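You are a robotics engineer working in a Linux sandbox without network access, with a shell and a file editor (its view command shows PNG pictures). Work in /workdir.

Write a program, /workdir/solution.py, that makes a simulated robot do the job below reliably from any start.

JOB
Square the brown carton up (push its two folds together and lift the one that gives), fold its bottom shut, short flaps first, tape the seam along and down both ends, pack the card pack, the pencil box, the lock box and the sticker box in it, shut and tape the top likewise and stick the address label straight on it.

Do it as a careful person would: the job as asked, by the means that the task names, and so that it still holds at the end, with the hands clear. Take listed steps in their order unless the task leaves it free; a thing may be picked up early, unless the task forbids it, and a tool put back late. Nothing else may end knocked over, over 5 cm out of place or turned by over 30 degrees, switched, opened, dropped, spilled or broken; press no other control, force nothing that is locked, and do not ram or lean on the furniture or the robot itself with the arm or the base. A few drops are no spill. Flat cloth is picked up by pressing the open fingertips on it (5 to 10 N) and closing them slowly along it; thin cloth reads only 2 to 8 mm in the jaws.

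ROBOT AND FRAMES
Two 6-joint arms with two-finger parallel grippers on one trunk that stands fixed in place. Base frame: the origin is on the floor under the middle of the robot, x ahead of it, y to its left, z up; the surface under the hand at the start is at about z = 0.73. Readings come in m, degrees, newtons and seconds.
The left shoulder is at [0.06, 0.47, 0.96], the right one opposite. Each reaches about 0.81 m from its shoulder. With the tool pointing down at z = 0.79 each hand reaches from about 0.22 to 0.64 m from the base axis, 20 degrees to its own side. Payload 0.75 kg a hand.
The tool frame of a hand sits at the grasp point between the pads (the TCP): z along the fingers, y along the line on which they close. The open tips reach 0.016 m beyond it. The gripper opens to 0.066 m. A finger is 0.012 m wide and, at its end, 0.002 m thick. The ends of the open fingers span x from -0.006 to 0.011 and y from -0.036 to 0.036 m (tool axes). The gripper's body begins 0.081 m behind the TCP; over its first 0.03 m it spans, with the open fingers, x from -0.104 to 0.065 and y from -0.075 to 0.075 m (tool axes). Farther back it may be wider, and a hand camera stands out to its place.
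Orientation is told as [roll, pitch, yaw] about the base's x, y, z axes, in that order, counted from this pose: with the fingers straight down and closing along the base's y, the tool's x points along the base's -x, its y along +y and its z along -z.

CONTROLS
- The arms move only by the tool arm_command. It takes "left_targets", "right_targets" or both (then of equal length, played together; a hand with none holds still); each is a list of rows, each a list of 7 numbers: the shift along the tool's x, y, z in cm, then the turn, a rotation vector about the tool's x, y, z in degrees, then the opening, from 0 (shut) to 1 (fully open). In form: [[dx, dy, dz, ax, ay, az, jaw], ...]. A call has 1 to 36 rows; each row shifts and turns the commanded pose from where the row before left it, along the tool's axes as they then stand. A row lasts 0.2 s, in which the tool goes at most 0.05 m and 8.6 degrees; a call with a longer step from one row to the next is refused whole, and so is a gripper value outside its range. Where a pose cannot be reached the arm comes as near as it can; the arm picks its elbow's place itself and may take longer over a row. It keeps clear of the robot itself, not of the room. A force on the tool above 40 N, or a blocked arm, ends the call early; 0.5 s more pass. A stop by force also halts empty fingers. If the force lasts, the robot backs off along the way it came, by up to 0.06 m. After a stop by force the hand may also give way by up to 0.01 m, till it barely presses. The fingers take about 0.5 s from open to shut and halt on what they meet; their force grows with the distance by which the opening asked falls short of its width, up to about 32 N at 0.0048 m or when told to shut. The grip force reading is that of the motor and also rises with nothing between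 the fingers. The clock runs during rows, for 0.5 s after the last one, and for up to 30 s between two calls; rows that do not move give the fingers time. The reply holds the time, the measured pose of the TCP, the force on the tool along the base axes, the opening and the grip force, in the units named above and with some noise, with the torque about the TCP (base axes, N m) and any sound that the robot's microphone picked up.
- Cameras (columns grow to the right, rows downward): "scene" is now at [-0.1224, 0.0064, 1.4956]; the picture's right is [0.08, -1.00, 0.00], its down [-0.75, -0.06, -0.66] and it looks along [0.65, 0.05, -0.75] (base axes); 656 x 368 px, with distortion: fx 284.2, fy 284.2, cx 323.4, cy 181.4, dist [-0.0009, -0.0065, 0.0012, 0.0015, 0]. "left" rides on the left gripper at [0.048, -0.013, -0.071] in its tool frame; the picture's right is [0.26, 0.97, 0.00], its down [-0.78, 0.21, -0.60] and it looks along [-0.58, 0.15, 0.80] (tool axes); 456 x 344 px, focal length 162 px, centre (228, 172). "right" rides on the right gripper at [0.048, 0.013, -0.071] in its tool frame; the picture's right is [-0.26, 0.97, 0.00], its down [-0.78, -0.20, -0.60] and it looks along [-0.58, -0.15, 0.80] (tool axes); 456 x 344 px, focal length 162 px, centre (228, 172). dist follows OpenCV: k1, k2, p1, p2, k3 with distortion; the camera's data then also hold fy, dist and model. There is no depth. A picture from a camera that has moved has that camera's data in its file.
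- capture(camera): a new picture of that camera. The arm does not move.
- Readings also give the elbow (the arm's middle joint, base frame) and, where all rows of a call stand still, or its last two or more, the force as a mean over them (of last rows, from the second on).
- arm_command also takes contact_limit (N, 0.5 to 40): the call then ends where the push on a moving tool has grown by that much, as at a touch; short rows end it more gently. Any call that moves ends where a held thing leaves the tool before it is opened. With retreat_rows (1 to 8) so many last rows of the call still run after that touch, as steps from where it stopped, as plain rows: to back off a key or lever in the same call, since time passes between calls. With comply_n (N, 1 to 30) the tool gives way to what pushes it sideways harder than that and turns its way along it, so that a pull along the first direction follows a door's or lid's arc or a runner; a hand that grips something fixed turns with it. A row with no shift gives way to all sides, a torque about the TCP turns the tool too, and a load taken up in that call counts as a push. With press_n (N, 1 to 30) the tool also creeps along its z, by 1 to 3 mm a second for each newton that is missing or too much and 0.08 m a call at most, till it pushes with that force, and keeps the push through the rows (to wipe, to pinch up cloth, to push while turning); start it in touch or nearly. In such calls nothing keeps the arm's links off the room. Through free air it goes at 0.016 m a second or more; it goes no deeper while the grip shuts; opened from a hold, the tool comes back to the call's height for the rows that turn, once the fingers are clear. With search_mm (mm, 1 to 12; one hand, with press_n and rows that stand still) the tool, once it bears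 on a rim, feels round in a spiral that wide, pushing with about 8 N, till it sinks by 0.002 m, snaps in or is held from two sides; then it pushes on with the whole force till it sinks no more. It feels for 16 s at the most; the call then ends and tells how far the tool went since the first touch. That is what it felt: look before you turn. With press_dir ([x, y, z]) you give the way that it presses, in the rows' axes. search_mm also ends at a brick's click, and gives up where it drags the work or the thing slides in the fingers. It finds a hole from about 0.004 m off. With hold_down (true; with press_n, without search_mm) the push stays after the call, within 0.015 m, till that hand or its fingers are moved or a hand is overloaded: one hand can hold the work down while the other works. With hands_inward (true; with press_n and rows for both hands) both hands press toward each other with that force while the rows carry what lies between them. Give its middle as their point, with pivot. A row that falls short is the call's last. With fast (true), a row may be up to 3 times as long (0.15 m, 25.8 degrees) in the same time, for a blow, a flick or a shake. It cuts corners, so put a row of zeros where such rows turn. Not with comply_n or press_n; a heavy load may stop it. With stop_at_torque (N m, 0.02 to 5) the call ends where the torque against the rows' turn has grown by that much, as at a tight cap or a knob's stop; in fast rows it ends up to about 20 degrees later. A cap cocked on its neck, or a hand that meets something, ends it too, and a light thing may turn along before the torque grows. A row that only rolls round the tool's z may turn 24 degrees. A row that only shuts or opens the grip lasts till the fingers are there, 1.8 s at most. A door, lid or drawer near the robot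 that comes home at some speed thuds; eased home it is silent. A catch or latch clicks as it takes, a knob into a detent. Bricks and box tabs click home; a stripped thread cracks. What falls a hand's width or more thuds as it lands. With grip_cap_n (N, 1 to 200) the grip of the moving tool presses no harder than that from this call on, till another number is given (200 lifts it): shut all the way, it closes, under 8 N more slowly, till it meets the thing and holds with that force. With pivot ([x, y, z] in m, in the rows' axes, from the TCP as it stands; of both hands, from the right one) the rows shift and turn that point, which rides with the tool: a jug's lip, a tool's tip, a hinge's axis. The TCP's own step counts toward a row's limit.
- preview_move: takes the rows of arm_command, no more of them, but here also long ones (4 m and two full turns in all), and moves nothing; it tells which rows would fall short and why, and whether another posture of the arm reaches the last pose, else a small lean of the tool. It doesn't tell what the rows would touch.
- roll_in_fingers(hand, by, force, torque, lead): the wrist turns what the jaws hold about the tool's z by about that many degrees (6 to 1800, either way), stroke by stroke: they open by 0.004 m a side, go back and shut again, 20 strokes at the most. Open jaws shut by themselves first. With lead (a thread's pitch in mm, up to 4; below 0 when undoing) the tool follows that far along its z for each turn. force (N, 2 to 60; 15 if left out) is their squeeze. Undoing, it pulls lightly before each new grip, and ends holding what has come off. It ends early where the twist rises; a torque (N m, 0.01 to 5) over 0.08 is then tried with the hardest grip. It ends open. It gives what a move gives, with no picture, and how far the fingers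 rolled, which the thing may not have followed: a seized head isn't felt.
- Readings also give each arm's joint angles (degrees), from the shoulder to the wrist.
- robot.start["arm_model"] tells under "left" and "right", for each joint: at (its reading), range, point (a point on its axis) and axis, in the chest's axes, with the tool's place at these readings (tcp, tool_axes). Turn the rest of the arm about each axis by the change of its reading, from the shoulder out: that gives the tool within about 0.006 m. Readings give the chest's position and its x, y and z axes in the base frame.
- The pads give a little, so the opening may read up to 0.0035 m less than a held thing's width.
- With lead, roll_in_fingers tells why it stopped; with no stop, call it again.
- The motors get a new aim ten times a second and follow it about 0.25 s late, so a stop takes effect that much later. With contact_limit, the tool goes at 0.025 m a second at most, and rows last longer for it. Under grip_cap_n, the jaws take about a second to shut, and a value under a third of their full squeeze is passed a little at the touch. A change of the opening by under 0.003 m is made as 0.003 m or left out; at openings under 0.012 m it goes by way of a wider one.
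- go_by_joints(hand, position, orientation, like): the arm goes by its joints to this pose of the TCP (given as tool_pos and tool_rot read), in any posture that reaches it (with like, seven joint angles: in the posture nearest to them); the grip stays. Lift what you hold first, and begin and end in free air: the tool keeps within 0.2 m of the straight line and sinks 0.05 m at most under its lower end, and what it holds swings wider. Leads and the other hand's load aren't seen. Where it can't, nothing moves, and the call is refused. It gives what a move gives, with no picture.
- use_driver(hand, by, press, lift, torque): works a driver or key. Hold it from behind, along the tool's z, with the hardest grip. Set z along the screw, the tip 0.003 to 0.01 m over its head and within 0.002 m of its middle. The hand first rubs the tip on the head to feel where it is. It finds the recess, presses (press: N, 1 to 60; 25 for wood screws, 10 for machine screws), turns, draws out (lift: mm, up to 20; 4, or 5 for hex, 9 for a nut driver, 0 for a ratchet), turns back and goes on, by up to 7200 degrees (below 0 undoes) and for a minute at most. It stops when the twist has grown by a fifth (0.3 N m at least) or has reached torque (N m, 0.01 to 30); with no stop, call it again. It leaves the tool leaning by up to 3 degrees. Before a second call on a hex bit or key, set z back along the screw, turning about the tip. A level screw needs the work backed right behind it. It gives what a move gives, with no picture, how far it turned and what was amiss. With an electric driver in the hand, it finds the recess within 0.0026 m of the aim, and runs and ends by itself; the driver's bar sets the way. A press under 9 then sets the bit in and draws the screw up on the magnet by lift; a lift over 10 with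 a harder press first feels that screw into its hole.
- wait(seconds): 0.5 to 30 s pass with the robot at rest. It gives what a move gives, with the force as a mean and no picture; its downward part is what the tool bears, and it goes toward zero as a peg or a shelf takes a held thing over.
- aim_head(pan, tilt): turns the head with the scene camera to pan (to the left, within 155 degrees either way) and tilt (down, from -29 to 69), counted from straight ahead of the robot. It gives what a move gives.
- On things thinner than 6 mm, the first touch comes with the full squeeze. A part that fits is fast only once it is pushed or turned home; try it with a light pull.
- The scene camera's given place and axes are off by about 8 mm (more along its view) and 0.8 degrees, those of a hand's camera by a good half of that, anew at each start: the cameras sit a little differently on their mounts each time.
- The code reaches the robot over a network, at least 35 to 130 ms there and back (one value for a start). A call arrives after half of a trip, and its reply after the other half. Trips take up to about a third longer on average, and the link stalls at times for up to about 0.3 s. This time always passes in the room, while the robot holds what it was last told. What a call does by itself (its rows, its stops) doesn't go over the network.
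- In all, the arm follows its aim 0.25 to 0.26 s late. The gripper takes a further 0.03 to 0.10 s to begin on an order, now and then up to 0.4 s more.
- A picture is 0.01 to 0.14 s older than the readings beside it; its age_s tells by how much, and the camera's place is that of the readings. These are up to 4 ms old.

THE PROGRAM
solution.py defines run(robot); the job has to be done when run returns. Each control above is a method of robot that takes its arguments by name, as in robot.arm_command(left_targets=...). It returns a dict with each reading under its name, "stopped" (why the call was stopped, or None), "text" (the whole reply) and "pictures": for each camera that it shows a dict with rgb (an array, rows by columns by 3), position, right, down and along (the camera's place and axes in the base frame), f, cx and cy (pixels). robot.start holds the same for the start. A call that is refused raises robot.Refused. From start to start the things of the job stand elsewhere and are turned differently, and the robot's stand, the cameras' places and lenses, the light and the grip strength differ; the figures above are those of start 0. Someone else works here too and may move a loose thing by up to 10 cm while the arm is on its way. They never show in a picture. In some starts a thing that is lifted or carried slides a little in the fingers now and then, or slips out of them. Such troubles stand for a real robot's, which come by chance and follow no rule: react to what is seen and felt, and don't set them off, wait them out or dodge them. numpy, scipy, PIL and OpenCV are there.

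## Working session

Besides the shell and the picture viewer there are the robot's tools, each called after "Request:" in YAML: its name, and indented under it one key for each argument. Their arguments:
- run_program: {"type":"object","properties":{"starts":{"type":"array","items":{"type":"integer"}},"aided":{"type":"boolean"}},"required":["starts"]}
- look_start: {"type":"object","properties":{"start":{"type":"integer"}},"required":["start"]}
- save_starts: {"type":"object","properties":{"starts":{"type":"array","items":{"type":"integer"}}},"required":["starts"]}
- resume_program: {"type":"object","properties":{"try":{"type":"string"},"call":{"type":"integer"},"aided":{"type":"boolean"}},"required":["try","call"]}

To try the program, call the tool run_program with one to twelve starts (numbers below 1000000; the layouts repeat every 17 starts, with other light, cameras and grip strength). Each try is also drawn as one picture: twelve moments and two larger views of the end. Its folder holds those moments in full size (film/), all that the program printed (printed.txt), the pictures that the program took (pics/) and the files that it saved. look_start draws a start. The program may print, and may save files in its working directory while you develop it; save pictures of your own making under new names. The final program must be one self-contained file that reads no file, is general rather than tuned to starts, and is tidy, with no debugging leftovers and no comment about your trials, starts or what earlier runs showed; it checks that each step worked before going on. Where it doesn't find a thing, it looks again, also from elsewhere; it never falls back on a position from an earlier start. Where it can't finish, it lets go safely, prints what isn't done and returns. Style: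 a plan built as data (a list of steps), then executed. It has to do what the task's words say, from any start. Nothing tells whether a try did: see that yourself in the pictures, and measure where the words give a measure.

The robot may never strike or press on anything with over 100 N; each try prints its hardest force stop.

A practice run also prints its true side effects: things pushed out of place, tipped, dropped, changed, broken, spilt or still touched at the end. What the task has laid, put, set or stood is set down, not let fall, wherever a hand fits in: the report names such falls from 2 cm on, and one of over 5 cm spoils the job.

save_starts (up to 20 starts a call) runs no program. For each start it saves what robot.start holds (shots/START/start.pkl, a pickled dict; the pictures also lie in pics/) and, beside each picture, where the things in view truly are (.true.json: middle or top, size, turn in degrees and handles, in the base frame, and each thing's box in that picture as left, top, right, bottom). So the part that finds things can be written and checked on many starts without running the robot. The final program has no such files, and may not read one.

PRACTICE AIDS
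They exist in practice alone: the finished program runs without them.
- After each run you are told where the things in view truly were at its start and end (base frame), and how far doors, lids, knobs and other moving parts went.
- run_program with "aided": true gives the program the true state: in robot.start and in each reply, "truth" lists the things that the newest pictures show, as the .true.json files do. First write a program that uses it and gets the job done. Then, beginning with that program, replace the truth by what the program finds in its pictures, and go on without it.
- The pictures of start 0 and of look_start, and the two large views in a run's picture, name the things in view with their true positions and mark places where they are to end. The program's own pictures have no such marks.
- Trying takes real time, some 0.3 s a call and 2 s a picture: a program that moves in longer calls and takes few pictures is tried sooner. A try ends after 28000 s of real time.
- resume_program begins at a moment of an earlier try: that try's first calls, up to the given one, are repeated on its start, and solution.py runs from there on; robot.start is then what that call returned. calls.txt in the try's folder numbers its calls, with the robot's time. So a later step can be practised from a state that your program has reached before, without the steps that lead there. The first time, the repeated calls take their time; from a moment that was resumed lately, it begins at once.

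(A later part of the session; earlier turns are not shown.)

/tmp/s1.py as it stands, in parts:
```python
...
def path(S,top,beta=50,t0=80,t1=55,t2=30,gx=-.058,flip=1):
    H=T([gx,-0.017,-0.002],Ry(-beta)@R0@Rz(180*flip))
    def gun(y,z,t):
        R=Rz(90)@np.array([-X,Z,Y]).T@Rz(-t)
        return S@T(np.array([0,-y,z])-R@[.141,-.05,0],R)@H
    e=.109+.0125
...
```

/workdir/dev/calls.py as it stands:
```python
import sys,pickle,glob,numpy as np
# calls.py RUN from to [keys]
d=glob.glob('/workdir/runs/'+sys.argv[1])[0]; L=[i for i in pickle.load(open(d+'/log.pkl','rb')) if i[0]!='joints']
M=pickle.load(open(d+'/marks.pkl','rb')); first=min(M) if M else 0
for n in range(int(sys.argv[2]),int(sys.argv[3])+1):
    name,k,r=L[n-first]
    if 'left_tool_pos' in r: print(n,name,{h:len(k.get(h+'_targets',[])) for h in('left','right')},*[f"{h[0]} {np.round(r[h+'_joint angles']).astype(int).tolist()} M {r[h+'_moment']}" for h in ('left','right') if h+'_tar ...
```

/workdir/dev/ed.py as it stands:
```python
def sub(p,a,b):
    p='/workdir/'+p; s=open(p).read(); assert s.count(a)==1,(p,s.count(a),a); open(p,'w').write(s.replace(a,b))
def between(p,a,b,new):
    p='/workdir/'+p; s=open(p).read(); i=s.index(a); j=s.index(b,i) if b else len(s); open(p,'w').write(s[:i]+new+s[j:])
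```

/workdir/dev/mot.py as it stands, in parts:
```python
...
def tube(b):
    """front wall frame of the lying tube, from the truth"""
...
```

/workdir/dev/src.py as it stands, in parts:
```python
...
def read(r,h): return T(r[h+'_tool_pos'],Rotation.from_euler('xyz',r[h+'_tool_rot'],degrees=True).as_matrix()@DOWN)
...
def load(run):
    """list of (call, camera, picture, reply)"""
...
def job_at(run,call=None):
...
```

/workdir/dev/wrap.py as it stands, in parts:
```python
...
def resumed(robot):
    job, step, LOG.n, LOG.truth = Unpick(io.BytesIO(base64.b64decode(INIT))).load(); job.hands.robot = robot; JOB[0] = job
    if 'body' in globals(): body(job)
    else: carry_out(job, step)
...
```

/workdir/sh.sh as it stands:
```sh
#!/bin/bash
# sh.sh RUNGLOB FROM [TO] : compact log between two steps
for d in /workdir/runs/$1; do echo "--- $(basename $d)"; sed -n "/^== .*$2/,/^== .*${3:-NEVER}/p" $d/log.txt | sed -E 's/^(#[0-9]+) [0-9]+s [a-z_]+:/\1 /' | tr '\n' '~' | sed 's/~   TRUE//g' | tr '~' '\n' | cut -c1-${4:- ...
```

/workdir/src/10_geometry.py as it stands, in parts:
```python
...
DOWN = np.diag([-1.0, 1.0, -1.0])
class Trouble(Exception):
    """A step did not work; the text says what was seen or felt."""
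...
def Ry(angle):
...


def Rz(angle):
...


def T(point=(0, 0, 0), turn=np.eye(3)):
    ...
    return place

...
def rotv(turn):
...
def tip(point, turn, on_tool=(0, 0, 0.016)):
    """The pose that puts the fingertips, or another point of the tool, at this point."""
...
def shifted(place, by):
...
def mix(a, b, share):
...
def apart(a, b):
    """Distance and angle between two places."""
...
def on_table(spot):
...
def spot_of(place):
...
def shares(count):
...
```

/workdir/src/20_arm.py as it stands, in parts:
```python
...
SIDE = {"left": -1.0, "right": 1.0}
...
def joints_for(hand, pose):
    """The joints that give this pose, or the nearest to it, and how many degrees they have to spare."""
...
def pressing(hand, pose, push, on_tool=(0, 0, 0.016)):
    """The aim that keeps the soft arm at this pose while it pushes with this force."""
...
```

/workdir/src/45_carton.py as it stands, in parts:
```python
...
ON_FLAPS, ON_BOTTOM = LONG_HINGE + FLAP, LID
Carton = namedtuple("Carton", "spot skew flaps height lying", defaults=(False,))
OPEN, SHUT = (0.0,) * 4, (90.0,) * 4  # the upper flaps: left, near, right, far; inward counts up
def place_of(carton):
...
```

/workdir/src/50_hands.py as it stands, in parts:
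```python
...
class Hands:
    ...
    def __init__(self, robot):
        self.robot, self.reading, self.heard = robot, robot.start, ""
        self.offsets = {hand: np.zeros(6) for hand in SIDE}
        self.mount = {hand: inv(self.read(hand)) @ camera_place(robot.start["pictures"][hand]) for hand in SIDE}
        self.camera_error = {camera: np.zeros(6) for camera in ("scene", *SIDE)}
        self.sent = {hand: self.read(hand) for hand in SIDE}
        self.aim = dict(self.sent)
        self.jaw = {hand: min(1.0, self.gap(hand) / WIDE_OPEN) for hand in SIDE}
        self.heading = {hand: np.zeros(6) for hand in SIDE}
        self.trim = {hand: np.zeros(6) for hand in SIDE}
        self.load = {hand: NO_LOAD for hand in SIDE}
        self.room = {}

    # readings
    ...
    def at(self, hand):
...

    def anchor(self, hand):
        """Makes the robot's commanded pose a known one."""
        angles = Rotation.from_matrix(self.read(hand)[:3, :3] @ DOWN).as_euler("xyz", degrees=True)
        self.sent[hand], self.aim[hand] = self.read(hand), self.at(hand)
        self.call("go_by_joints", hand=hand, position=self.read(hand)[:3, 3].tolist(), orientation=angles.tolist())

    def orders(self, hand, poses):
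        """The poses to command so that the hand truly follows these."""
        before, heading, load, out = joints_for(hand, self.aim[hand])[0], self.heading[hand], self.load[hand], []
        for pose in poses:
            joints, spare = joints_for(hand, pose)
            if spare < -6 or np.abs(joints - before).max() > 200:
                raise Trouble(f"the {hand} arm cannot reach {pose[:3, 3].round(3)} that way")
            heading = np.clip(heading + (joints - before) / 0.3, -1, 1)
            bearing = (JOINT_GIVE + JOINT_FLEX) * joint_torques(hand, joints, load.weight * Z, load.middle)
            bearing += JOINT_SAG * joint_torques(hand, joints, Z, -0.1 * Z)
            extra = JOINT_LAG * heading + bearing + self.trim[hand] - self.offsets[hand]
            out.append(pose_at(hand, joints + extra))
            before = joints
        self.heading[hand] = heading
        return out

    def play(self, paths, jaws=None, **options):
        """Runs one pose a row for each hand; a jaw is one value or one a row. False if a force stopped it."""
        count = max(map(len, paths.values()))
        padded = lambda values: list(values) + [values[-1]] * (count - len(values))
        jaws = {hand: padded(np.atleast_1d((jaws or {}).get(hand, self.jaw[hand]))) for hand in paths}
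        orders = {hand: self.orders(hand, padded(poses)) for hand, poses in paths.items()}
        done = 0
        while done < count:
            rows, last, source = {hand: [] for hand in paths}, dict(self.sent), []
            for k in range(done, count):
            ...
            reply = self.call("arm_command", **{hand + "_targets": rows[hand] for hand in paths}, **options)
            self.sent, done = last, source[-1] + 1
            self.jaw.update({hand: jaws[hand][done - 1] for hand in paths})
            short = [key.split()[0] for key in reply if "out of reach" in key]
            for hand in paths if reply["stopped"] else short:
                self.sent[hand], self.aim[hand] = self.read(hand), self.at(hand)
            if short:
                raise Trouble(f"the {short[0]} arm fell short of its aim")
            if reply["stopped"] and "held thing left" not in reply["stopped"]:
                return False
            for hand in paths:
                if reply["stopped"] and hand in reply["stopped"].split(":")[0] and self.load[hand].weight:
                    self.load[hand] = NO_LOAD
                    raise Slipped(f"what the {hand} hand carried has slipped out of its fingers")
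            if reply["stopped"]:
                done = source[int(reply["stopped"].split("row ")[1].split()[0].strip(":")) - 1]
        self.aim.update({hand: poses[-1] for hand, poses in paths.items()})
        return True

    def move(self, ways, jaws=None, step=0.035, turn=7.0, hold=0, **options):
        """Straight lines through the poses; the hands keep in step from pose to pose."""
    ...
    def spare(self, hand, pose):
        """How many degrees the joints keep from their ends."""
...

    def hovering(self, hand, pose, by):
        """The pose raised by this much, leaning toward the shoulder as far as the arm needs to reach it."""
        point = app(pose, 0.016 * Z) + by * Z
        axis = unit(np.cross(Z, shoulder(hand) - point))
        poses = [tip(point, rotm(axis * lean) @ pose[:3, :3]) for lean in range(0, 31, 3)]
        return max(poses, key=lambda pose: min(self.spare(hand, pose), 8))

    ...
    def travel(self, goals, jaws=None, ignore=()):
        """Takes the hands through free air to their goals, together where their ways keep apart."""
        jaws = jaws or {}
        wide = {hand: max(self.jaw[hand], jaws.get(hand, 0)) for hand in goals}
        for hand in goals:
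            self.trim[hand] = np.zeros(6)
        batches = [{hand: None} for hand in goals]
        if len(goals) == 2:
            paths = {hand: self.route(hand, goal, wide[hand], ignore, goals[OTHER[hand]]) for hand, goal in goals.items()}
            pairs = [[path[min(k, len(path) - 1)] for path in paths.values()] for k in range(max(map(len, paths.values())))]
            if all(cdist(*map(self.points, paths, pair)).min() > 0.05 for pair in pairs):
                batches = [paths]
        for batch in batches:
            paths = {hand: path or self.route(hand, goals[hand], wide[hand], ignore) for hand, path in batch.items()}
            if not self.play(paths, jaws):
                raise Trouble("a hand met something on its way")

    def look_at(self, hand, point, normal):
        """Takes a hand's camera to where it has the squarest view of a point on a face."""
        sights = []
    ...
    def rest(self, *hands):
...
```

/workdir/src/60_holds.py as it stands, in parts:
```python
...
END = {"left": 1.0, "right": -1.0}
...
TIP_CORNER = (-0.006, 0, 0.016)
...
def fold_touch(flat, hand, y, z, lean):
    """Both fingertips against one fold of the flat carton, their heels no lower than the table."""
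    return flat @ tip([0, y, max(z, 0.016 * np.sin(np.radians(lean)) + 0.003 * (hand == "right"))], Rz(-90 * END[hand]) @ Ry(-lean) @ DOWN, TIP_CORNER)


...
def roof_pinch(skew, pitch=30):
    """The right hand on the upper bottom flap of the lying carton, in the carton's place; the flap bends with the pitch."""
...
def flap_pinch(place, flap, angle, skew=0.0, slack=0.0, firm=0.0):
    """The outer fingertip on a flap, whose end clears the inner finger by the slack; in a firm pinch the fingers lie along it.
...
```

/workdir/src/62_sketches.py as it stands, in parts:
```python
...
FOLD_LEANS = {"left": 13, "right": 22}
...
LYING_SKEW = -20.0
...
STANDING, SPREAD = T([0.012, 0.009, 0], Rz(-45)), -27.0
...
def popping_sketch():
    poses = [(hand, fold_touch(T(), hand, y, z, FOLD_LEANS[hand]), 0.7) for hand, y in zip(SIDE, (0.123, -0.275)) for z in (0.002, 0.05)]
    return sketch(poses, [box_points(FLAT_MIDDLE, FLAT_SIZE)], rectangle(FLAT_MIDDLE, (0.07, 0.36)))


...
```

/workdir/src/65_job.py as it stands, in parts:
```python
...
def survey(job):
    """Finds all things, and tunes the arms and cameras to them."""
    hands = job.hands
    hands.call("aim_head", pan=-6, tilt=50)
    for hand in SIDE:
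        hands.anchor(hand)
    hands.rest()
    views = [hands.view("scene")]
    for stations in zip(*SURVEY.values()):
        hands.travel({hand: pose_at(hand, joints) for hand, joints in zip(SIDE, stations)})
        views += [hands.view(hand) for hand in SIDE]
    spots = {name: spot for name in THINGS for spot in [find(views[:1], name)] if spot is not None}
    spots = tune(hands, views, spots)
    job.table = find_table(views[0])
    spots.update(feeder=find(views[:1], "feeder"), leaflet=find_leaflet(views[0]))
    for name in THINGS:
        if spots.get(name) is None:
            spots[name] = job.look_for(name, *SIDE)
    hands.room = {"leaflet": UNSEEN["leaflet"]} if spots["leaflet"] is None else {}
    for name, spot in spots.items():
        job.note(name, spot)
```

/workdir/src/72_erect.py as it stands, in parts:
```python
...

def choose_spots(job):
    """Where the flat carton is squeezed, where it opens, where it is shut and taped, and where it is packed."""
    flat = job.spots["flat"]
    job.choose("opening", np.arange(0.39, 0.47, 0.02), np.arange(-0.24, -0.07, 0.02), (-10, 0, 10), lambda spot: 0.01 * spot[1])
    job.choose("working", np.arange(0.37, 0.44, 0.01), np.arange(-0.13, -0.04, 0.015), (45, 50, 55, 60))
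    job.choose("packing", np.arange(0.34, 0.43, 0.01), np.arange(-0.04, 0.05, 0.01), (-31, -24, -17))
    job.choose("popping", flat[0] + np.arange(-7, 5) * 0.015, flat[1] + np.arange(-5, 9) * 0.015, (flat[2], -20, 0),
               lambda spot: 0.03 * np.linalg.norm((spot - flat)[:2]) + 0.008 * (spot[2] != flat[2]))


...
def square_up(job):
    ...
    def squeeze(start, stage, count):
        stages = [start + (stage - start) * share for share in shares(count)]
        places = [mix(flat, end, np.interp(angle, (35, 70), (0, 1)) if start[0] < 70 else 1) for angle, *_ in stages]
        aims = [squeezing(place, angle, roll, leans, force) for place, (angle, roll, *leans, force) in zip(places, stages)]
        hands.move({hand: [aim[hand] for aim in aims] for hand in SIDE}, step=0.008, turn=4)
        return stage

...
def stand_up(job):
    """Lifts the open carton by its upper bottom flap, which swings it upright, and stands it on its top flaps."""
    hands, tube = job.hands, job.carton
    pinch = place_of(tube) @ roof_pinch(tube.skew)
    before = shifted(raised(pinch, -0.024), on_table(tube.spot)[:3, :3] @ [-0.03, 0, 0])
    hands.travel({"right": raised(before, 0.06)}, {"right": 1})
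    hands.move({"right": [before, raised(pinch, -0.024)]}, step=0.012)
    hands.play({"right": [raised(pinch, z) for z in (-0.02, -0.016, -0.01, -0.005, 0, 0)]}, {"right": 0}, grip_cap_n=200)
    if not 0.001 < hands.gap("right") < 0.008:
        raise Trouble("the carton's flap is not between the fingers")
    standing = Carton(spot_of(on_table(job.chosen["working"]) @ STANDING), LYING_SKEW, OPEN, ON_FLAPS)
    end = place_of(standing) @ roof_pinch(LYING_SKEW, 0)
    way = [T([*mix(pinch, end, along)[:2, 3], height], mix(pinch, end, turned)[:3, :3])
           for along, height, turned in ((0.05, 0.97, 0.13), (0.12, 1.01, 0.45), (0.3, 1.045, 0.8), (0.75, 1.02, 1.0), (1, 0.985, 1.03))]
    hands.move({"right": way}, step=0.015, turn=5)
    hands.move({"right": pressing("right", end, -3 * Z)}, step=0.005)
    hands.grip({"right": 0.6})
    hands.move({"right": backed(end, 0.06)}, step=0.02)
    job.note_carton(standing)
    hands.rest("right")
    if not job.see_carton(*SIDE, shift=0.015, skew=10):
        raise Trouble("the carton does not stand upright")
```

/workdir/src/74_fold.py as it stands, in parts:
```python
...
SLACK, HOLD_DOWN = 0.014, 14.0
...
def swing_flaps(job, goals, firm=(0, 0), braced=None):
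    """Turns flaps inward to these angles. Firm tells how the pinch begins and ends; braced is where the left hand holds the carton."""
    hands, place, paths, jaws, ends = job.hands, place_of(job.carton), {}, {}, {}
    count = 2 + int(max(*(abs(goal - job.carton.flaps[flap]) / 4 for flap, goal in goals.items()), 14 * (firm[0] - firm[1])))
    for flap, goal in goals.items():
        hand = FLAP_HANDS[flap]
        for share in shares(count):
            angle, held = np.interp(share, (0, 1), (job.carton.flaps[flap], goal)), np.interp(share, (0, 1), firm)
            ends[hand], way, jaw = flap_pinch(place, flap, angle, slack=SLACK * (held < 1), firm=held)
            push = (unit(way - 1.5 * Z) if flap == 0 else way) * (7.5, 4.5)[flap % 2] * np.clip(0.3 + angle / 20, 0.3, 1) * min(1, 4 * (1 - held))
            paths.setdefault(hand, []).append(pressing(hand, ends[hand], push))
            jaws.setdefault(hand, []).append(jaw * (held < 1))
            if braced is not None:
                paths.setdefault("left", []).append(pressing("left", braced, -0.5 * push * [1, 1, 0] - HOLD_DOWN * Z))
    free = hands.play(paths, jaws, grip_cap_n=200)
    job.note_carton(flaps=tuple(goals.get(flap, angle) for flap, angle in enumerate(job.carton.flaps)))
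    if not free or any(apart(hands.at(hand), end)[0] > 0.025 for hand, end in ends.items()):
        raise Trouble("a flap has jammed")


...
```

```bash
cd /workdir; sed -n '/^== 102/,/^== 106/p' runs/104_start7/log.txt | cut -c1-170; python3 dev/calls.py 104_start7 103 106; python3 dev/calls.py 104_start5 87 91;  python3 - <<'E'
import pickle
L=[i for i in pickle.load(open('/workdir/runs/104_start7/log.pkl','rb')) if i[0]!='joints']
print(L[106][2]['text'][600:1500])
E
```

```text
== 102 [5] stand it bottom up
#103 200s stand_up:travel r 289,-211,953 e 1,1,3 F 2,4,-2 g 65.9 | 
#104 202s stand_up:move r 319,-207,889 e 1,-1,-0 F -3,-3,2 g 65.9 | 
#105 204s stand_up:stand_up r 321,-206,917 e 3,-0,3 F -0,-2,-5 g 2.7 | 
   SHORT right hand o row 5 (row 5: the arm can't take that pose from this posture; short by 0.006 m and 5.0 degrees)
Trouble in the step 'stand it bottom up': the right arm fell short of its aim
== 106 [5] stand it bottom up
103 arm_command {'left': 0, 'right': 20} r [57, -17, 0, 155, -142, 26, 75] M [0.01, -0.07, -0.05] 
104 arm_command {'left': 0, 'right': 8} r [51, 3, 0, 154, -166, 42, 96] M [0.02, -0.08, -0.04] 
105 arm_command {'left': 0, 'right': 6} r [51, -4, 0, 153, -162, 35, 91] M [0.19, -0.3, -0.04] 
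106 arm_command {'left': 0, 'right': 22} r [48, -17, 0, 143, -118, 6, 47] M [0.17, -0.07, -0.07] 
87 arm_command {'left': 0, 'right': 19} r [66, -11, 0, 153, -112, 38, 67] M [-0.04, -0.06, -0.04] 
88 arm_command {'left': 0, 'right': 8} r [58, 6, 0, 153, -137, 46, 91] M [-0.05, -0.05, -0.06] 
89 arm_command {'left': 0, 'right': 6} r [58, 0, 0, 152, -131, 41, 83] M [0.12, -0.23, -0.08] 
90 arm_command {'left': 0, 'right': 24} r [32, 29, 0, 67, 26, 78, -68] M [-0.05, -0.17, 0.06] 
91 arm_command {'left': 0, 'right': 6} r [32, 28, 0, 72, 26, 72, -70] M [0.08, 0.28, 0.03] 
nd out of reach, approached as far as the arm can: row 5 (row 5: the arm can't take that pose from this posture; short by 0.006 m and 5.0 degrees)
right joints allow a turn about the tool's z of: [140.0, -220.0]
chest position: [0.0, 0.0001, 0.9601]
chest axes: [[1.0, 0.0, 0.0], [0.0, 1.0, 0.0], [0.0, 0.0, 1.0]]
head pan, tilt: [-6.0, 49.9]
```

```bash
cd /workdir; sed -n '/^== 74/,/^== 93/p' runs/104_start0/log.txt | cut -c1-170; echo; sed -n '/^== 119/,/^== 147/p' runs/104_start14/log.txt | cut -c1-170; echo; sed -n '/^== 98/,/^== 117/p' runs/104_start5/log.txt | cut -c1-170
```

```text
== 74 [7] fold the bottom's long flaps
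#75 169s fold_long_flaps:move l 313,-51,888 e 1,-1,3 F 4,-7,1 g 0.0 | r 404,-63,1004 e -2,1,-3 F 5,5,0 g 34.9 | 
#76 170s fold_long_flaps:grip r 404,-63,1004 e -1,1,-3 F 6,5,1 g 65.9 | 
#77 174s fold_long_flaps:move r 386,-57,884 e 2,1,5 F 1,-1,4 g 65.9 | 
#78 176s fold_long_flaps:move l 272,-29,984 e 0,-0,-5 F 1,-3,-3 g 0.0 | 
#79 180s pinch_flaps:travel l 311,41,1011 e -3,-0,-1 F -0,-0,2 g 45.8 | 
#80 182s pinch_flaps:move l 327,31,962 e -2,-0,0 F 0,-1,2 g 45.8 | 
#81 183s pinch_flaps:grip l 328,32,961 e -0,1,-1 F -1,2,5 g 2.5 | 
#82 186s swing_flaps:swing_flaps l 305,-7,947 e -1,2,-0 F -3,12,0 g 2.5 | 
#83 188s fold_long_flaps:grip r 384,-58,880 e -1,0,1 F 0,-0,3 g 19.9 | 
#84 191s fold_long_flaps:move r 401,-119,1026 e -1,-0,-3 F 0,1,-4 g 20.2 | 
#85 193s swing_flaps:swing_flaps l 305,-13,944 e 2,1,3 F -0,9,2 g 2.5 | 
#86 196s swing_flaps:swing_flaps l 297,-18,926 e -2,-0,-4 F 4,-6,-0 g 40.3 | 
#87 199s swing_flaps:swing_flaps l 297,-22,921 e -3,-4,12 F -0,1,12 g 40.1 | 
#88 200s fold_long_flaps:move l 302,0,882 e -1,1,1 F -0,0,3 g 7.8 | 
#89 204s pinch_flaps:travel r 358,-168,1035 e 17,-9,10 F 13,4,8 g 44.9 | 
#90 205s pinch_flaps:move r 345,-153,976 e 2,4,6 F 4,4,6 g 45.1 | 
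#91 209s pinch_flaps:grip r 343,-155,971 e 0,1,0 F 2,1,3 g 0.0 | 
#92 210s pinch_flaps:grip r 343,-155,971 e -0,2,1 F 0,1,4 g 45.6 | 
#93 211s pinch_flaps:move r 338,-159,1018 e -2,3,-2 F 2,3,-3 g 46.0 | 
Trouble in the step 'fold the bottom's long flaps': a flap is not between the fingers
== 93 [6] fold the bottom's short flaps

== 119 [7] fold the bottom's long flaps
#120 247s fold_long_flaps:move l 351,-59,902 e 3,-3,18 F 4,-7,1 g 0.0 | r 438,-85,1013 e -0,-0,5 F 5,5,1 g 36.1 | 
#121 248s fold_long_flaps:grip r 438,-85,1013 e -0,0,5 F 4,5,-0 g 66.0 | 
#122 252s fold_long_flaps:move r 429,-78,893 e 10,-1,14 F 2,-1,6 g 66.0 | 
#123 254s fold_long_flaps:move l 311,-28,1001 e -2,-1,11 F 3,-7,-1 g 0.0 | 
#124 258s pinch_flaps:travel l 362,31,1026 e -3,-1,14 F -3,6,-2 g 46.6 | 
#125 260s pinch_flaps:move l 377,20,976 e -1,-1,14 F 0,-2,2 g 46.6 | 
#126 261s pinch_flaps:grip l 378,21,975 e -1,1,13 F -0,2,5 g 2.4 | 
#127 264s swing_flaps:swing_flaps l 346,-15,960 e -3,-2,14 F -3,8,0 g 3.3 | 
#128 265s fold_long_flaps:grip r 421,-74,887 e 2,2,8 F 0,0,2 g 19.4 | 
#129 269s fold_long_flaps:move r 424,-137,1034 e -1,1,5 F 1,1,-3 g 19.4 | 
#130 270s swing_flaps:swing_flaps l 343,-22,957 e -2,-4,16 F -1,5,2 g 3.1 | 
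#131 274s swing_flaps:swing_flaps l 342,-23,938 e 1,0,8 F 4,-4,-0 g 40.3 | 
#132 276s swing_flaps:swing_flaps l 342,-27,935 e -1,-5,27 F -1,0,11 g 41.6 | 
   STOP stopped in row 4 (left hand): the held thing left the tool; the commanded pose is now the measured one
#134 279s fold_long_flaps:move l 351,-9,892 e 3,-3,13 F -1,0,2 g 8.8 | 
#135 282s pinch_flaps:travel r 360,-167,1026 e 2,1,1 F 7,4,2 g 46.2 | 
#136 284s pinch_flaps:move r 361,-165,971 e 0,1,1 F 0,-0,2 g 46.2 | 
#137 288s pinch_flaps:grip r 361,-164,969 e -0,2,-1 F 0,0,2 g 7.5 | 
#138 291s swing_flaps:swing_flaps r 381,-134,963 e -3,1,-2 F 1,0,2 g 31.5 | l 338,-16,890 e -0,-4,10 F 0,-0,1 g 8.8 | 
#139 295s swing_flaps:swing_flaps r 398,-114,922 e 1,7,11 F 1,3,10 g 29.9 | l 349,-8,888 e 1,-2,9 F -3,1,-1 g 8.8 | 
#140 297s fold_long_flaps:move r 403,-108,901 e -2,4,4 F -5,-6,3 g 40.5 | 
#142 300s hold_down:move l 374,-74,933 e 10,2,19 F 0,3,3 g 8.8 | 
#143 302s hold_down:move l 364,-65,882 e 7,-1,15 F 0,-0,1 g 8.8 | 
#144 303s fold_long_flaps:move r 407,-105,974 e -2,2,-3 F 1,0,-3 g 40.5 | 
#145 306s fold_long_flaps:travel r 345,-359,995 e -2,2,1 F 4,2,0 g 40.5 | 
Trouble in the step 'fold the bottom's long flaps': the long flaps are not shut
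== 147 [6] fold the bottom's short flaps

== 98 [6] fold the bottom's short flaps
#99 185s pinch_flaps:travel l 358,-3,1017 e -2,1,-1 F -5,9,-3 g 66.1 | r 393,-225,1019 e -0,1,0 F -4,-4,-2 g 65.8 | 
#100 187s pinch_flaps:move l 360,-9,962 e -0,0,-2 F -6,10,-3 g 66.1 | r 394,-222,964 e 0,0,-0 F 1,0,3 g 65.8 | 
#101 193s pinch_flaps:grip l 361,-9,960 e 1,1,-4 F -2,4,-0 g 4.5 | r 393,-222,962 e -1,0,-2 F 2,-1,5 g 3.4 | 
#102 199s fold_short_flaps:move l 289,-54,962 e -3,-0,-2 F -6,14,-4 g 3.6 | r 471,-180,964 e 2,-3,-0 F -7,-6,-2 g 3.4 | 
#103 201s swing_flaps:swing_flaps l 321,-73,957 e -10,-2,-2 F 1,-6,4 g 33.6 | r 440,-159,960 e 11,-13,0 F 2,-4,2 g 31.9 | 
#104 206s swing_flaps:swing_flaps l 335,-85,900 e 0,-2,4 F 2,-6,3 g 36.1 | r 422,-148,906 e -0,1,4 F -7,-4,3 g 36.7 | 
   TRUE  BBF=-3 FBF=-2 FTF=2 LBF=110 LW=87 RBF=106 at 374,-114,851 yaw 54
   OWN at 380,-115,55 skew 0 flaps -1,102,-0,102
== 105 [7] fold the bottom's long flaps
#106 209s fold_long_flaps:move l 328,-76,885 e 3,-0,1 F 3,-8,0 g 0.0 | r 416,-94,1005 e -1,2,-3 F 6,5,0 g 37.5 | 
#107 211s fold_long_flaps:grip r 417,-95,1005 e 0,2,-2 F 5,4,1 g 66.1 | 
#108 215s fold_long_flaps:move r 399,-89,885 e 3,1,5 F 2,1,5 g 66.1 | 
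#109 217s fold_long_flaps:move l 287,-50,985 e -0,0,-4 F 2,-7,-1 g 0.0 | 
#110 220s pinch_flaps:travel l 333,14,1012 e -0,0,-0 F -2,7,-2 g 46.5 | 
#111 222s pinch_flaps:move l 347,1,961 e -1,-2,-1 F 0,-1,2 g 46.5 | 
#112 224s pinch_flaps:grip l 347,2,959 e -1,-1,-3 F -1,-1,5 g 2.5 | 
#113 227s swing_flaps:swing_flaps l 324,-32,945 e 1,1,-1 F -2,13,-0 g 3.1 | 
#114 228s fold_long_flaps:grip r 397,-90,880 e -0,0,-0 F -0,-1,2 g 19.6 | 
#115 232s fold_long_flaps:move r 407,-149,1025 e -2,2,-4 F -0,1,-3 g 19.6 | 
#116 233s swing_flaps:swing_flaps l 321,-39,942 e 2,-0,2 F -2,11,1 g 3.1 | 
#117 237s swing_flaps:swing_flaps l 315,-42,923 e 1,1,-6 F 5,-8,-0 g 40.3 | 
Trouble in the step 'fold the bottom's long flaps': a flap has jammed
== 117 [6] fold the bottom's short flaps
```

```bash
cd /workdir; cat > dev/t2.py <<'E'
import sys; sys.path.insert(0,'/workdir/dev')
from src import *
for run,call in (('104_start14',63),('104_start2',69)):
    job=job_at(run,call); h=job.hands
    L=[i for i in pickle.load(open(glob.glob('/workdir/runs/'+run)[0]+'/log.pkl','rb')) if i[0]!='joints']
    for n,(name,k,r) in enumerate(L):
        if r.get('stopped'):
            h.reading=r
            for hand in SIDE:
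                h.aim[hand]=h.at(hand); h.heading[hand]*=0; h.trim[hand]*=0
                o=h.orders(hand,[h.at(hand)])[0]; print(run,n,hand,'sag guess',(o-h.read(hand))[:3,3]*1000, rotv(o[:3,:3]@h.read(hand)[:3,:3].T))
E
python3 dev/t2.py; grep -h "travel" runs/104_start14/log.txt | cut -c1-150 | sed -n '1,40p' | grep -E " 34[0-9],-?3[56][0-9],"; grep -h "travel" runs/104_start2/log.txt | cut -c1-150 | grep -E " 34[0-9],-?3[56][0-9],"
```

```text
104_start14 73 left sag guess [ 5.353 -5.08  14.311] [-1.192 -1.169  0.098]
104_start14 73 right sag guess [4.377 1.252 7.833] [ 0.36  -1.232 -0.049]
104_start14 133 left sag guess [ 2.272 -3.228 13.514] [-1.345 -0.94   0.09 ]
104_start14 133 right sag guess [ 0.61   0.981 11.704] [ 1.058 -1.194 -0.01 ]
104_start2 78 left sag guess [ 4.28  -5.647 12.289] [-1.255 -0.898  0.089]
104_start2 78 right sag guess [4.155 1.128 5.891] [ 0.304 -1.068 -0.057]
#4 5s survey:travel l 348,361,996 e 1,-0,2 F 4,-2,1 g 66.0 | r 346,-360,993 e -1,0,-1 F 4,1,1 g 66.0 | 
#77 155s outlooks:travel l 346,359,1004 e -1,-2,10 F 3,-2,1 g 45.8 | r 346,-360,997 e -1,0,4 F 1,0,-4 g 46.0 | 
#96 194s square_up:travel l 346,361,1003 e -1,0,9 F 4,-1,0 g 45.8 | r 347,-360,998 e 0,1,4 F 5,2,0 g 46.0 | 
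#108 217s stand_up:travel r 349,-358,997 e 2,2,4 F 5,1,0 g 39.6 | 
#145 306s fold_long_flaps:travel r 345,-359,995 e -2,2,1 F 4,2,0 g 40.5 | 
#4 6s survey:travel l 348,359,994 e 1,-2,1 F 4,-2,1 g 66.0 | r 347,-361,994 e 0,-1,0 F 5,2,1 g 66.0 | 
#82 155s outlooks:travel l 344,360,1000 e -3,-1,7 F 4,-1,1 g 46.9 | r 346,-358,1000 e -1,2,6 F 0,-1,-4 g 45.9 | 
#102 200s outlooks:travel l 343,361,1000 e -4,0,7 F 0,-1,2 g 46.9 | r 345,-359,999 e -2,1,6 F 5,1,1 g 45.9 | 
#122 246s outlooks:travel l 343,361,1001 e -4,0,7 F 0,-1,2 g 46.9 | r 345,-358,1000 e -2,2,7 F 5,0,2 g 45.9 | 
```

```bash
cd /workdir; cat > /tmp/e.py <<'E'
exec(open('/workdir/dev/ed.py').read())
p='src/50_hands.py'
between(p,'    def anchor(self, hand):','    def orders(','''    def anchor(self, hand):
        """Makes sure that the robot's commanded pose is the one on record; for a hand in free air."""
        angles = Rotation.from_matrix(self.sent[hand][:3, :3] @ DOWN).as_euler("xyz", degrees=True)
        with suppress(self.robot.Refused):
            self.call("go_by_joints", hand=hand, position=self.sent[hand][:3, 3].tolist(), orientation=angles.tolist(),
                      like=self.reading[hand + "_joint angles"])
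            self.adrift.discard(hand)

    def halted(self, hand):
        """After a stop the robot commands what keeps the hand where it is."""
        self.aim[hand], self.heading[hand], self.trim[hand] = self.at(hand), np.zeros(6), np.zeros(6)
        self.sent[hand] = self.orders(hand, [self.aim[hand]])[0]
        self.adrift.add(hand)

''')
sub(p,"        self.room = {}\n","        self.room, self.adrift = {}, set(SIDE)\n")
sub(p,"                self.sent[hand], self.aim[hand] = self.read(hand), self.at(hand)\n            if short:","                self.halted(hand)\n            if short:")
sub(p,'''    def play(self, paths, jaws=None, **options):
        """Runs one pose a row for each hand; a jaw is one value or one a row. False if a force stopped it."""''','''    def play(self, paths, jaws=None, jolts=0, **options):
        """Runs one pose a row for each hand; a jaw is one value or one a row. False if more force stops came than the jolts allowed."""''')
sub(p,'''            if reply["stopped"] and "held thing left" not in reply["stopped"]:
                return False
''','''            jolts -= bool(reply["stopped"]) and "held thing left" not in reply["stopped"]
            if jolts < 0:
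                return False
''')
sub(p,'''                raise Trouble("a hand met something on its way")
''','''                raise Trouble("a hand met something on its way")
        for hand in self.adrift & set(goals):
            self.anchor(hand)
''')
p='src/65_job.py'
sub(p,'''    for hand in SIDE:
        hands.anchor(hand)
    hands.rest()''','''    hands.rest()''')
p='src/60_holds.py'
sub(p,'''    return flat @ tip([0, y, max(z, 0.016 * np.sin(np.radians(lean)) + 0.003 * (hand == "right"))], Rz(-90 * END[hand]) @ Ry(-lean) @ DOWN, TIP_CORNER)''',
'''    heel = 0.016 * np.sin(np.radians(lean)) + (0.003 if hand == "right" else np.interp(lean, (20, 27), (0, 0.005)))
    return flat @ tip([0, y, max(z, heel)], Rz(-90 * END[hand]) @ Ry(-lean) @ DOWN, TIP_CORNER)''')
sub(p,"their heels no lower than the table.","their heels on the table or, at a lean where they would dig in, over it.")
p='src/72_erect.py'
sub(p,"for hand in SIDE}, step=0.008, turn=4)\n        return stage","for hand in SIDE}, step=0.008, turn=4, jolts=1)\n        return stage")
sub(p,'''    way = [T([*mix(pinch, end, along)[:2, 3], height], mix(pinch, end, turned)[:3, :3])
           for along, height, turned in ((0.05, 0.97, 0.13), (0.12, 1.01, 0.45), (0.3, 1.045, 0.8), (0.75, 1.02, 1.0), (1, 0.985, 1.03))]
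    hands.move({"right": way}, step=0.015, turn=5)
''','''    ways = [[T([*mix(pinch, end, along)[:2, 3], height], Rz(aside * share) @ mix(pinch, end, turned)[:3, :3]) for along, height, turned, share in LIFT]
            for aside in (0, 8, -8, 16, -16, 24, -24)]
    hands.move({"right": max(ways, key=lambda way: min(12, hands.spare_along("right", [pinch, *way])))}, step=0.015, turn=5)
''')
sub(p,'''def choose_spots(job):''','''LIFT = ((0.05, 0.97, 0.13, 0.7), (0.12, 1.01, 0.45, 1), (0.3, 1.045, 0.8, 0.5), (0.75, 1.02, 1.0, 0), (1, 0.985, 1.03, 0))


def choose_spots(job):''')
p='src/50_hands.py'
sub(p,'''    def hovering(self''','''    def spare_along(self, hand, way):
        return min(self.spare(hand, mix(a, b, share)) for a, b in zip(way, way[1:]) for share in shares(8))

    def hovering(self''')
p='src/62_sketches.py'
sub(p,'''for z in (0.002, 0.05)]
''','''for z in (0.002, 0.05)]
    poses.append(("left", shifted(fold_touch(T(), "left", 0.08, 0.012, FOLD_LEANS["left"]), -0.02 * X), 0.7))
''')
p='src/74_fold.py'
sub(p,"ends[hand], way, jaw = flap_pinch(place, flap, angle, slack=SLACK * (held < 1), firm=held)","pose, way, jaw = ends[hand] = flap_pinch(place, flap, angle, slack=SLACK * (held < 1), firm=held)")
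sub(p,"pressing(hand, ends[hand], push))","pressing(hand, pose, push))")
sub(p,"any(apart(hands.at(hand), end)[0] > 0.025 for hand, end in ends.items())","any((pose - hands.at(hand))[:3, 3] @ way > 0.022 for hand, (pose, way, _) in ends.items())")
E
python3 /tmp/e.py; cat > dev/t3.py <<'E'
import sys; sys.path.insert(0,'/workdir/dev')
from src import *
for run,call in (('104_start7',102),('104_start5',86),('104_start0',55),('104_start14',100)):
    job=job_at(run,call); hands=job.hands; tube=job.carton
    pinch = place_of(tube) @ roof_pinch(tube.skew)
    standing = Carton(spot_of(on_table(job.chosen["working"]) @ STANDING), LYING_SKEW, OPEN, ON_FLAPS)
    end = place_of(standing) @ roof_pinch(LYING_SKEW, 0)
    for aside in (0,8,-8,16,-16,24,-24):
        way=[T([*mix(pinch, end, along)[:2, 3], height], Rz(aside * share) @ mix(pinch, end, turned)[:3, :3]) for along, height, turned, share in LIFT]
        W=[pinch,*way]; J=np.array([joints_for('right',mix(a,b,s))[0] for a,b in zip(W,W[1:]) for s in shares(8)])
        print(run,aside,round(hands.spare_along('right',W),1),J.min(0).round(),J.max(0).round())
E
python3 dev/t3.py
```

```text
104_start7 0 -1.5 [  34.  -17.   70. -162.    3.  -76.] [ 50.  27. 152.  24.  76.  93.]
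104_start7 8 -2.6 [  34.  -17.   70. -175.    5. -156.] [ 50.  27. 152. 178.  76. 147.]
104_start7 -8 5.5 [  34.  -17.   70. -160.   12.  -71.] [ 52.  27. 152.  24.  76.  92.]
104_start7 16 -2.1 [  34.  -16.   70. -177.   12. -163.] [ 49.  27. 152. 175.  76. 174.]
104_start7 -16 5.6 [  34.  -16.   70. -157.   19.  -71.] [ 56.  27. 152.  24.  76.  91.]
104_start7 24 -1.6 [  32.  -15.   70. -176.   16. -167.] [ 49.  27. 153. 174.  76. 179.]
104_start7 -24 5.7 [  34.  -15.   70. -155.   25.  -71.] [ 60.  27. 152.  24.  76.  89.]
104_start5 0 5.8 [  33.  -18.   66. -132.   16.  -72.] [ 58.  29. 152.  24.  77.  78.]
104_start5 8 3.0 [  33.  -18.   66. -134.    9.  -79.] [ 58.  29. 152.  24.  77.  79.]
104_start5 -8 6.0 [  33.  -17.   66. -131.   24.  -71.] [ 59.  29. 151.  24.  77.  78.]
104_start5 16 -4.4 [  33.  -18.   66. -138.    2.  -98.] [ 57.  29. 152.  25.  77.  80.]
104_start5 -16 6.2 [  33.  -15.   66. -129.   31.  -71.] [ 61.  29. 151.  24.  77.  77.]
104_start5 24 -0.1 [  33.  -18.   66. -165.    6. -153.] [ 57.  29. 152. 170.  77. 161.]
104_start5 -24 6.5 [  33.  -13.   66. -128.   36.  -71.] [ 64.  29. 151.  24.  77.  77.]
104_start0 0 0.9 [  32.  -16.   58. -151.    8.  -79.] [ 47.  34. 151.  24.  81.  88.]
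104_start0 8 -5.8 [  32.  -16.   58. -153.    1.  -94.] [ 46.  34. 151.  24.  81.  89.]
104_start0 -8 7.4 [  33.  -15.   58. -149.   16.  -74.] [ 48.  34. 151.  24.  81.  87.]
104_start0 16 -1.8 [  30.  -15.   58. -172.    7. -154.] [ 45.  34. 151. 176.  81. 165.]
104_start0 -16 7.5 [  34.  -14.   58. -147.   23.  -73.] [ 51.  34. 151.  24.  81.  86.]
104_start0 24 -3.7 [  27.  -14.   58. -178.   12. -163.] [ 45.  34. 152. 168.  81. 178.]
104_start0 -24 7.6 [  35.  -13.   58. -145.   29.  -73.] [ 55.  34. 151.  24.  81.  85.]
104_start14 0 2.0 [  32.  -16.   61. -150.   10.  -70.] [ 49.  32. 151.  23.  77.  88.]
104_start14 8 -6.0 [  32.  -16.   61. -151.    2.  -86.] [ 49.  32. 152.  23.  77.  89.]
104_start14 -8 6.5 [  32.  -15.   61. -148.   17.  -67.] [ 50.  32. 151.  23.  77.  87.]
104_start14 16 -4.5 [  32.  -16.   61. -177.    6. -156.] [ 48.  32. 152. 164.  77. 155.]
104_start14 -16 6.7 [  32.  -14.   61. -146.   25.  -66.] [ 54.  32. 151.  23.  77.  86.]
104_start14 24 -3.1 [  29.  -15.   61. -175.   12. -163.] [ 48.  32. 152. 172.  77. 176.]
104_start14 -24 6.8 [  32.  -12.   61. -144.   30.  -66.] [ 57.  32. 151.  23.  77.  85.]
```

```bash
cd /workdir; cat > /tmp/e.py <<'E'
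exec(open('/workdir/dev/ed.py').read())
p='src/50_hands.py'
between(p,'    def spare_along(','    def hovering(','')
p='src/72_erect.py'
between(p,'    ways = [[T([*mix(pinch','    hands.move({"right": pressing("right", end, -3','''    way = [T([*mix(pinch, end, along)[:2, 3], height], Rz(aside) @ mix(pinch, end, turned)[:3, :3]) for along, height, turned, aside in LIFT]
    hands.move({"right": way}, step=0.015, turn=5)
''')
between(p,'LIFT = ','\n\n\ndef choose','LIFT = ((0.05, 0.97, 0.13, -10), (0.12, 1.01, 0.45, -14), (0.3, 1.045, 0.8, -7), (0.75, 1.02, 1.0, 0), (1, 0.985, 1.03, 0))')
E
python3 /tmp/e.py; sed -i 's/^    job, step, LOG.n, LOG.truth = Unpick(io.BytesIO(base64.b64decode(INIT))).load(); job.hands.robot = robot; JOB\[0\] = job$/&; job.hands.__dict__.setdefault("adrift", set())/' dev/wrap.py; ./rs.sh 104_start0 74 "PROBE={'fold_long_flaps','swing_flaps','pinch_flaps','hold_down'}; once('fold'); STOP='take'"
```

```text
runs/104_start0
```

Request:
resume_program:
  try: "104_start0"
  call: 74
  aided: true

```text
start 0: the program ran to its end; ended at 214 s after 33 calls; force stops 0; side effects: parcel back bottom is still touched; picture: runs/105_start0/film.png
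truly, at the start (base frame, m): card pack middle [0.397, 0.423, 0.742], turned -14.0 degrees; brown carton inside top [0.407, 0.0, 0.808], turned -134.0 degrees; pencil box middle [0.278, 0.277, 0.739], turned 106.0 degrees; lock box middle [0.389, 0.323, 0.746], turned -43.0 degrees; sticker box middle [0.323, 0.151, 0.744], turned -155.0 degrees; address label middle [0.429, 0.184, 0.806], turned -79.0 degrees; brown carton front bottom flap middle [0.375, 0.031, 0.732], turned to 0.0 degrees (shut 90.0, open 0.0); brown carton left bottom flap middle [0.399, 0.05, 0.738], turned to 0.0 degrees (shut 90.0, open 0.0); brown carton back bottom flap middle [0.272, -0.078, 0.741], turned to 0.0 degrees (shut 90.0, open 0.0); brown carton left wall middle [0.457, -0.005, 0.738], turned to 2.0 degrees (shut 90.0, open 0.0); brown carton back wall middle [0.333, -0.136, 0.741], turned to 178.0 degrees (shut 90.0, open 0.0); brown carton left top flap middle [0.515, -0.06, 0.738], turned to 0.0 degrees (shut 90.0, open 0.0); brown carton front top flap middle [0.497, -0.085, 0.732], turned to 0.0 degrees (shut 90.0, open 0.0); brown carton back top flap middle [0.393, -0.193, 0.741], turned to 0.0 degrees (shut 90.0, open 0.0); label feeder middle [0.481, 0.194, 0.767], turned -79.0 degrees; carton leaflet middle [0.728, -0.15, 0.863], turned -93.0 degrees
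truly, at the end (base frame, m): brown carton middle [0.323, -0.201, 0.86], turned -20.0 degrees; card pack middle [0.397, 0.423, 0.742], turned -14.0 degrees; brown carton inside top [0.351, -0.127, 0.895], turned -20.0 degrees; pencil box middle [0.278, 0.277, 0.739], turned 106.0 degrees; lock box middle [0.389, 0.323, 0.746], turned -43.0 degrees; sticker box middle [0.323, 0.151, 0.744], turned -155.0 degrees; address label middle [0.429, 0.184, 0.806], turned -79.0 degrees; brown carton front bottom flap middle [0.325, -0.198, 0.944], turned to -2.3 degrees (shut 90.0, open 0.0); brown carton back bottom flap middle [0.394, -0.038, 0.929], turned to -30.5 degrees (shut 90.0, open 0.0); brown carton left bottom flap middle [0.287, -0.104, 0.914], turned to 64.7 degrees (shut 90.0, open 0.0); brown carton back wall middle [0.386, -0.06, 0.851], turned to 93.8 degrees (shut 90.0, open 0.0); brown carton left wall middle [0.255, -0.093, 0.856], turned to 86.2 degrees (shut 90.0, open 0.0); brown carton right bottom flap middle [0.423, -0.151, 0.911], turned to 68.3 degrees (shut 90.0, open 0.0); brown carton left top flap middle [0.253, -0.097, 0.776], turned to -0.5 degrees (shut 90.0, open 0.0); brown carton back top flap middle [0.385, -0.062, 0.768], turned to -4.4 degrees (shut 90.0, open 0.0); brown carton right wall middle [0.455, -0.168, 0.856], turned to 86.2 degrees (shut 90.0, open 0.0)
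truly, parts that move: brown carton front bottom flap turns from 90 (shut) to 0 (open) degrees: 0 at the start, -3.6 to 0.1 on the way, -2.3 at the end; brown carton left bottom flap turns from 90 (shut) to 0 (open) degrees: 0 at the start, -2.6 to 108.9 on the way, 64.7 at the end; brown carton back bottom flap turns from 90 (shut) to 0 (open) degrees: 0 at the start, -30.5 to 45.9 on the way, -30.5 at the end; brown carton left wall turns from 90 (shut) to 0 (open) degrees: 2 at the start, 2 to 135 on the way, 86.2 at the end; brown carton back wall turns from 90 (shut) to 0 (open) degrees: 178 at the start, 45 to 178 on the way, 93.8 at the end; brown carton left top flap turns from 90 (shut) to 0 (open) degrees: 0 at the start, -0.5 to 0 on the way, -0.5 at the end; brown carton front top flap turns from 90 (shut) to 0 (open) degrees: 0 at the start, 0 to 3.3 on the way, 1.1 at the end; brown carton back top flap turns from 90 (shut) to 0 (open) degrees: 0 at the start, -7.9 to 1.3 on the way, -4.4 at the end
```

```bash
cd /workdir; ./sh.sh '105*' 'fold' NEVER 220
```

```text
--- 105_start0
== 74 [7] fold the bottom's long flaps
#75 move l 314,-51,889 e 2,-1,4 F 4,-6,1 g 0.0 | r 404,-63,1004 e -1,1,-3 F 6,6,0 g 34.9 |   BBF=-2 LBF=108 LW=87 RBF=53 at 373,-82,899 yaw 59
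#77 grip r 404,-63,1004 e -2,0,-3 F 6,6,0 g 65.9 | 
#78 move r 386,-58,884 e 2,0,5 F 1,-1,4 g 65.9 |   BBF=-2 LBF=108 LW=88 RBF=114 at 370,-81,880 yaw 59
#80 move l 272,-29,986 e -0,-0,-4 F 1,-6,-2 g 0.0 |   BBF=-2 LBF=108 LW=88 RBF=114 at 370,-81,880 yaw 59
#82 travel l 311,40,1011 e -3,-1,-1 F -0,-1,2 g 45.8 | 
#83 move l 326,31,962 e -2,-0,0 F 0,-1,3 g 45.8 |   BBF=-2 LBF=108 LW=88 RBF=114 at 370,-81,880 yaw 59
#85 grip l 328,32,961 e -0,1,-1 F -2,2,5 g 2.5 | 
#86 swing_flaps l 304,-7,946 e -1,1,-0 F -3,12,0 g 2.5 |   BBF=39 LBF=109 LW=87 RBF=115 at 370,-84,879 yaw 61
#88 grip r 384,-58,880 e -1,-0,1 F 1,-0,3 g 19.9 | 
#89 move r 401,-118,1026 e -1,0,-3 F 0,0,-3 g 20.2 |   BBF=38 LBF=83 LW=87 RBF=88 at 376,-84,901 yaw 62
#91 swing_flaps l 305,-14,945 e 3,1,4 F -1,9,1 g 2.5 |   BBF=46 LBF=84 LW=87 RBF=89 at 376,-84,901 yaw 62
#93 swing_flaps l 297,-18,926 e -2,-0,-4 F 4,-8,1 g 40.5 |   BBF=12 LBF=66 LW=87 RBF=88 at 362,-110,853 yaw 71
#95 swing_flaps l 298,-20,916 e -2,-2,7 F -0,-1,6 g 39.9 |   BBF=-5 BTF=-3 LBF=65 LW=87 RBF=68 at 360,-114,853 yaw 72
   STOP stopped in row 4 (left hand): the held thing left the tool; the commanded pose is now the measured one
#98 move l 303,-14,913 e -0,-13,31 F -1,1,23 g 10.5 |   BBF=-28 BTF=-8 LBF=65 LW=87 RBF=68 at 355,-132,857 yaw 69
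#100 travel r 339,-157,1017 e -2,3,-8 F 5,5,1 g 46.2 | 
#101 move r 340,-155,966 e -3,1,-4 F 0,0,3 g 46.0 |   BBF=-30 BTF=-5 LBF=65 LW=87 RBF=68 at 355,-131,856 yaw 70
#103 grip r 339,-156,962 e -3,0,-9 F -0,1,2 g 0.0 | 
#104 grip r 338,-156,961 e -5,0,-9 F -1,-0,2 g 46.2 | 
#105 move r 336,-159,1012 e -4,3,-8 F 0,1,-3 g 46.2 |   BBF=-30 BTF=-4 FBF=-2 LBF=65 LW=86 RBF=68 at 355,-130,856 yaw 69
Trouble a flap is not between the fingers  BBF=-30 BTF=-4 FBF=-2 LBF=65 LW=86 RBF=68 at 355,-130,856 yaw 69
real 96
```

```bash
cd /workdir; ./sh.sh '094_start*' "bottom's long" 'take' 220 | head -60
```

```text
--- 094_start14
```

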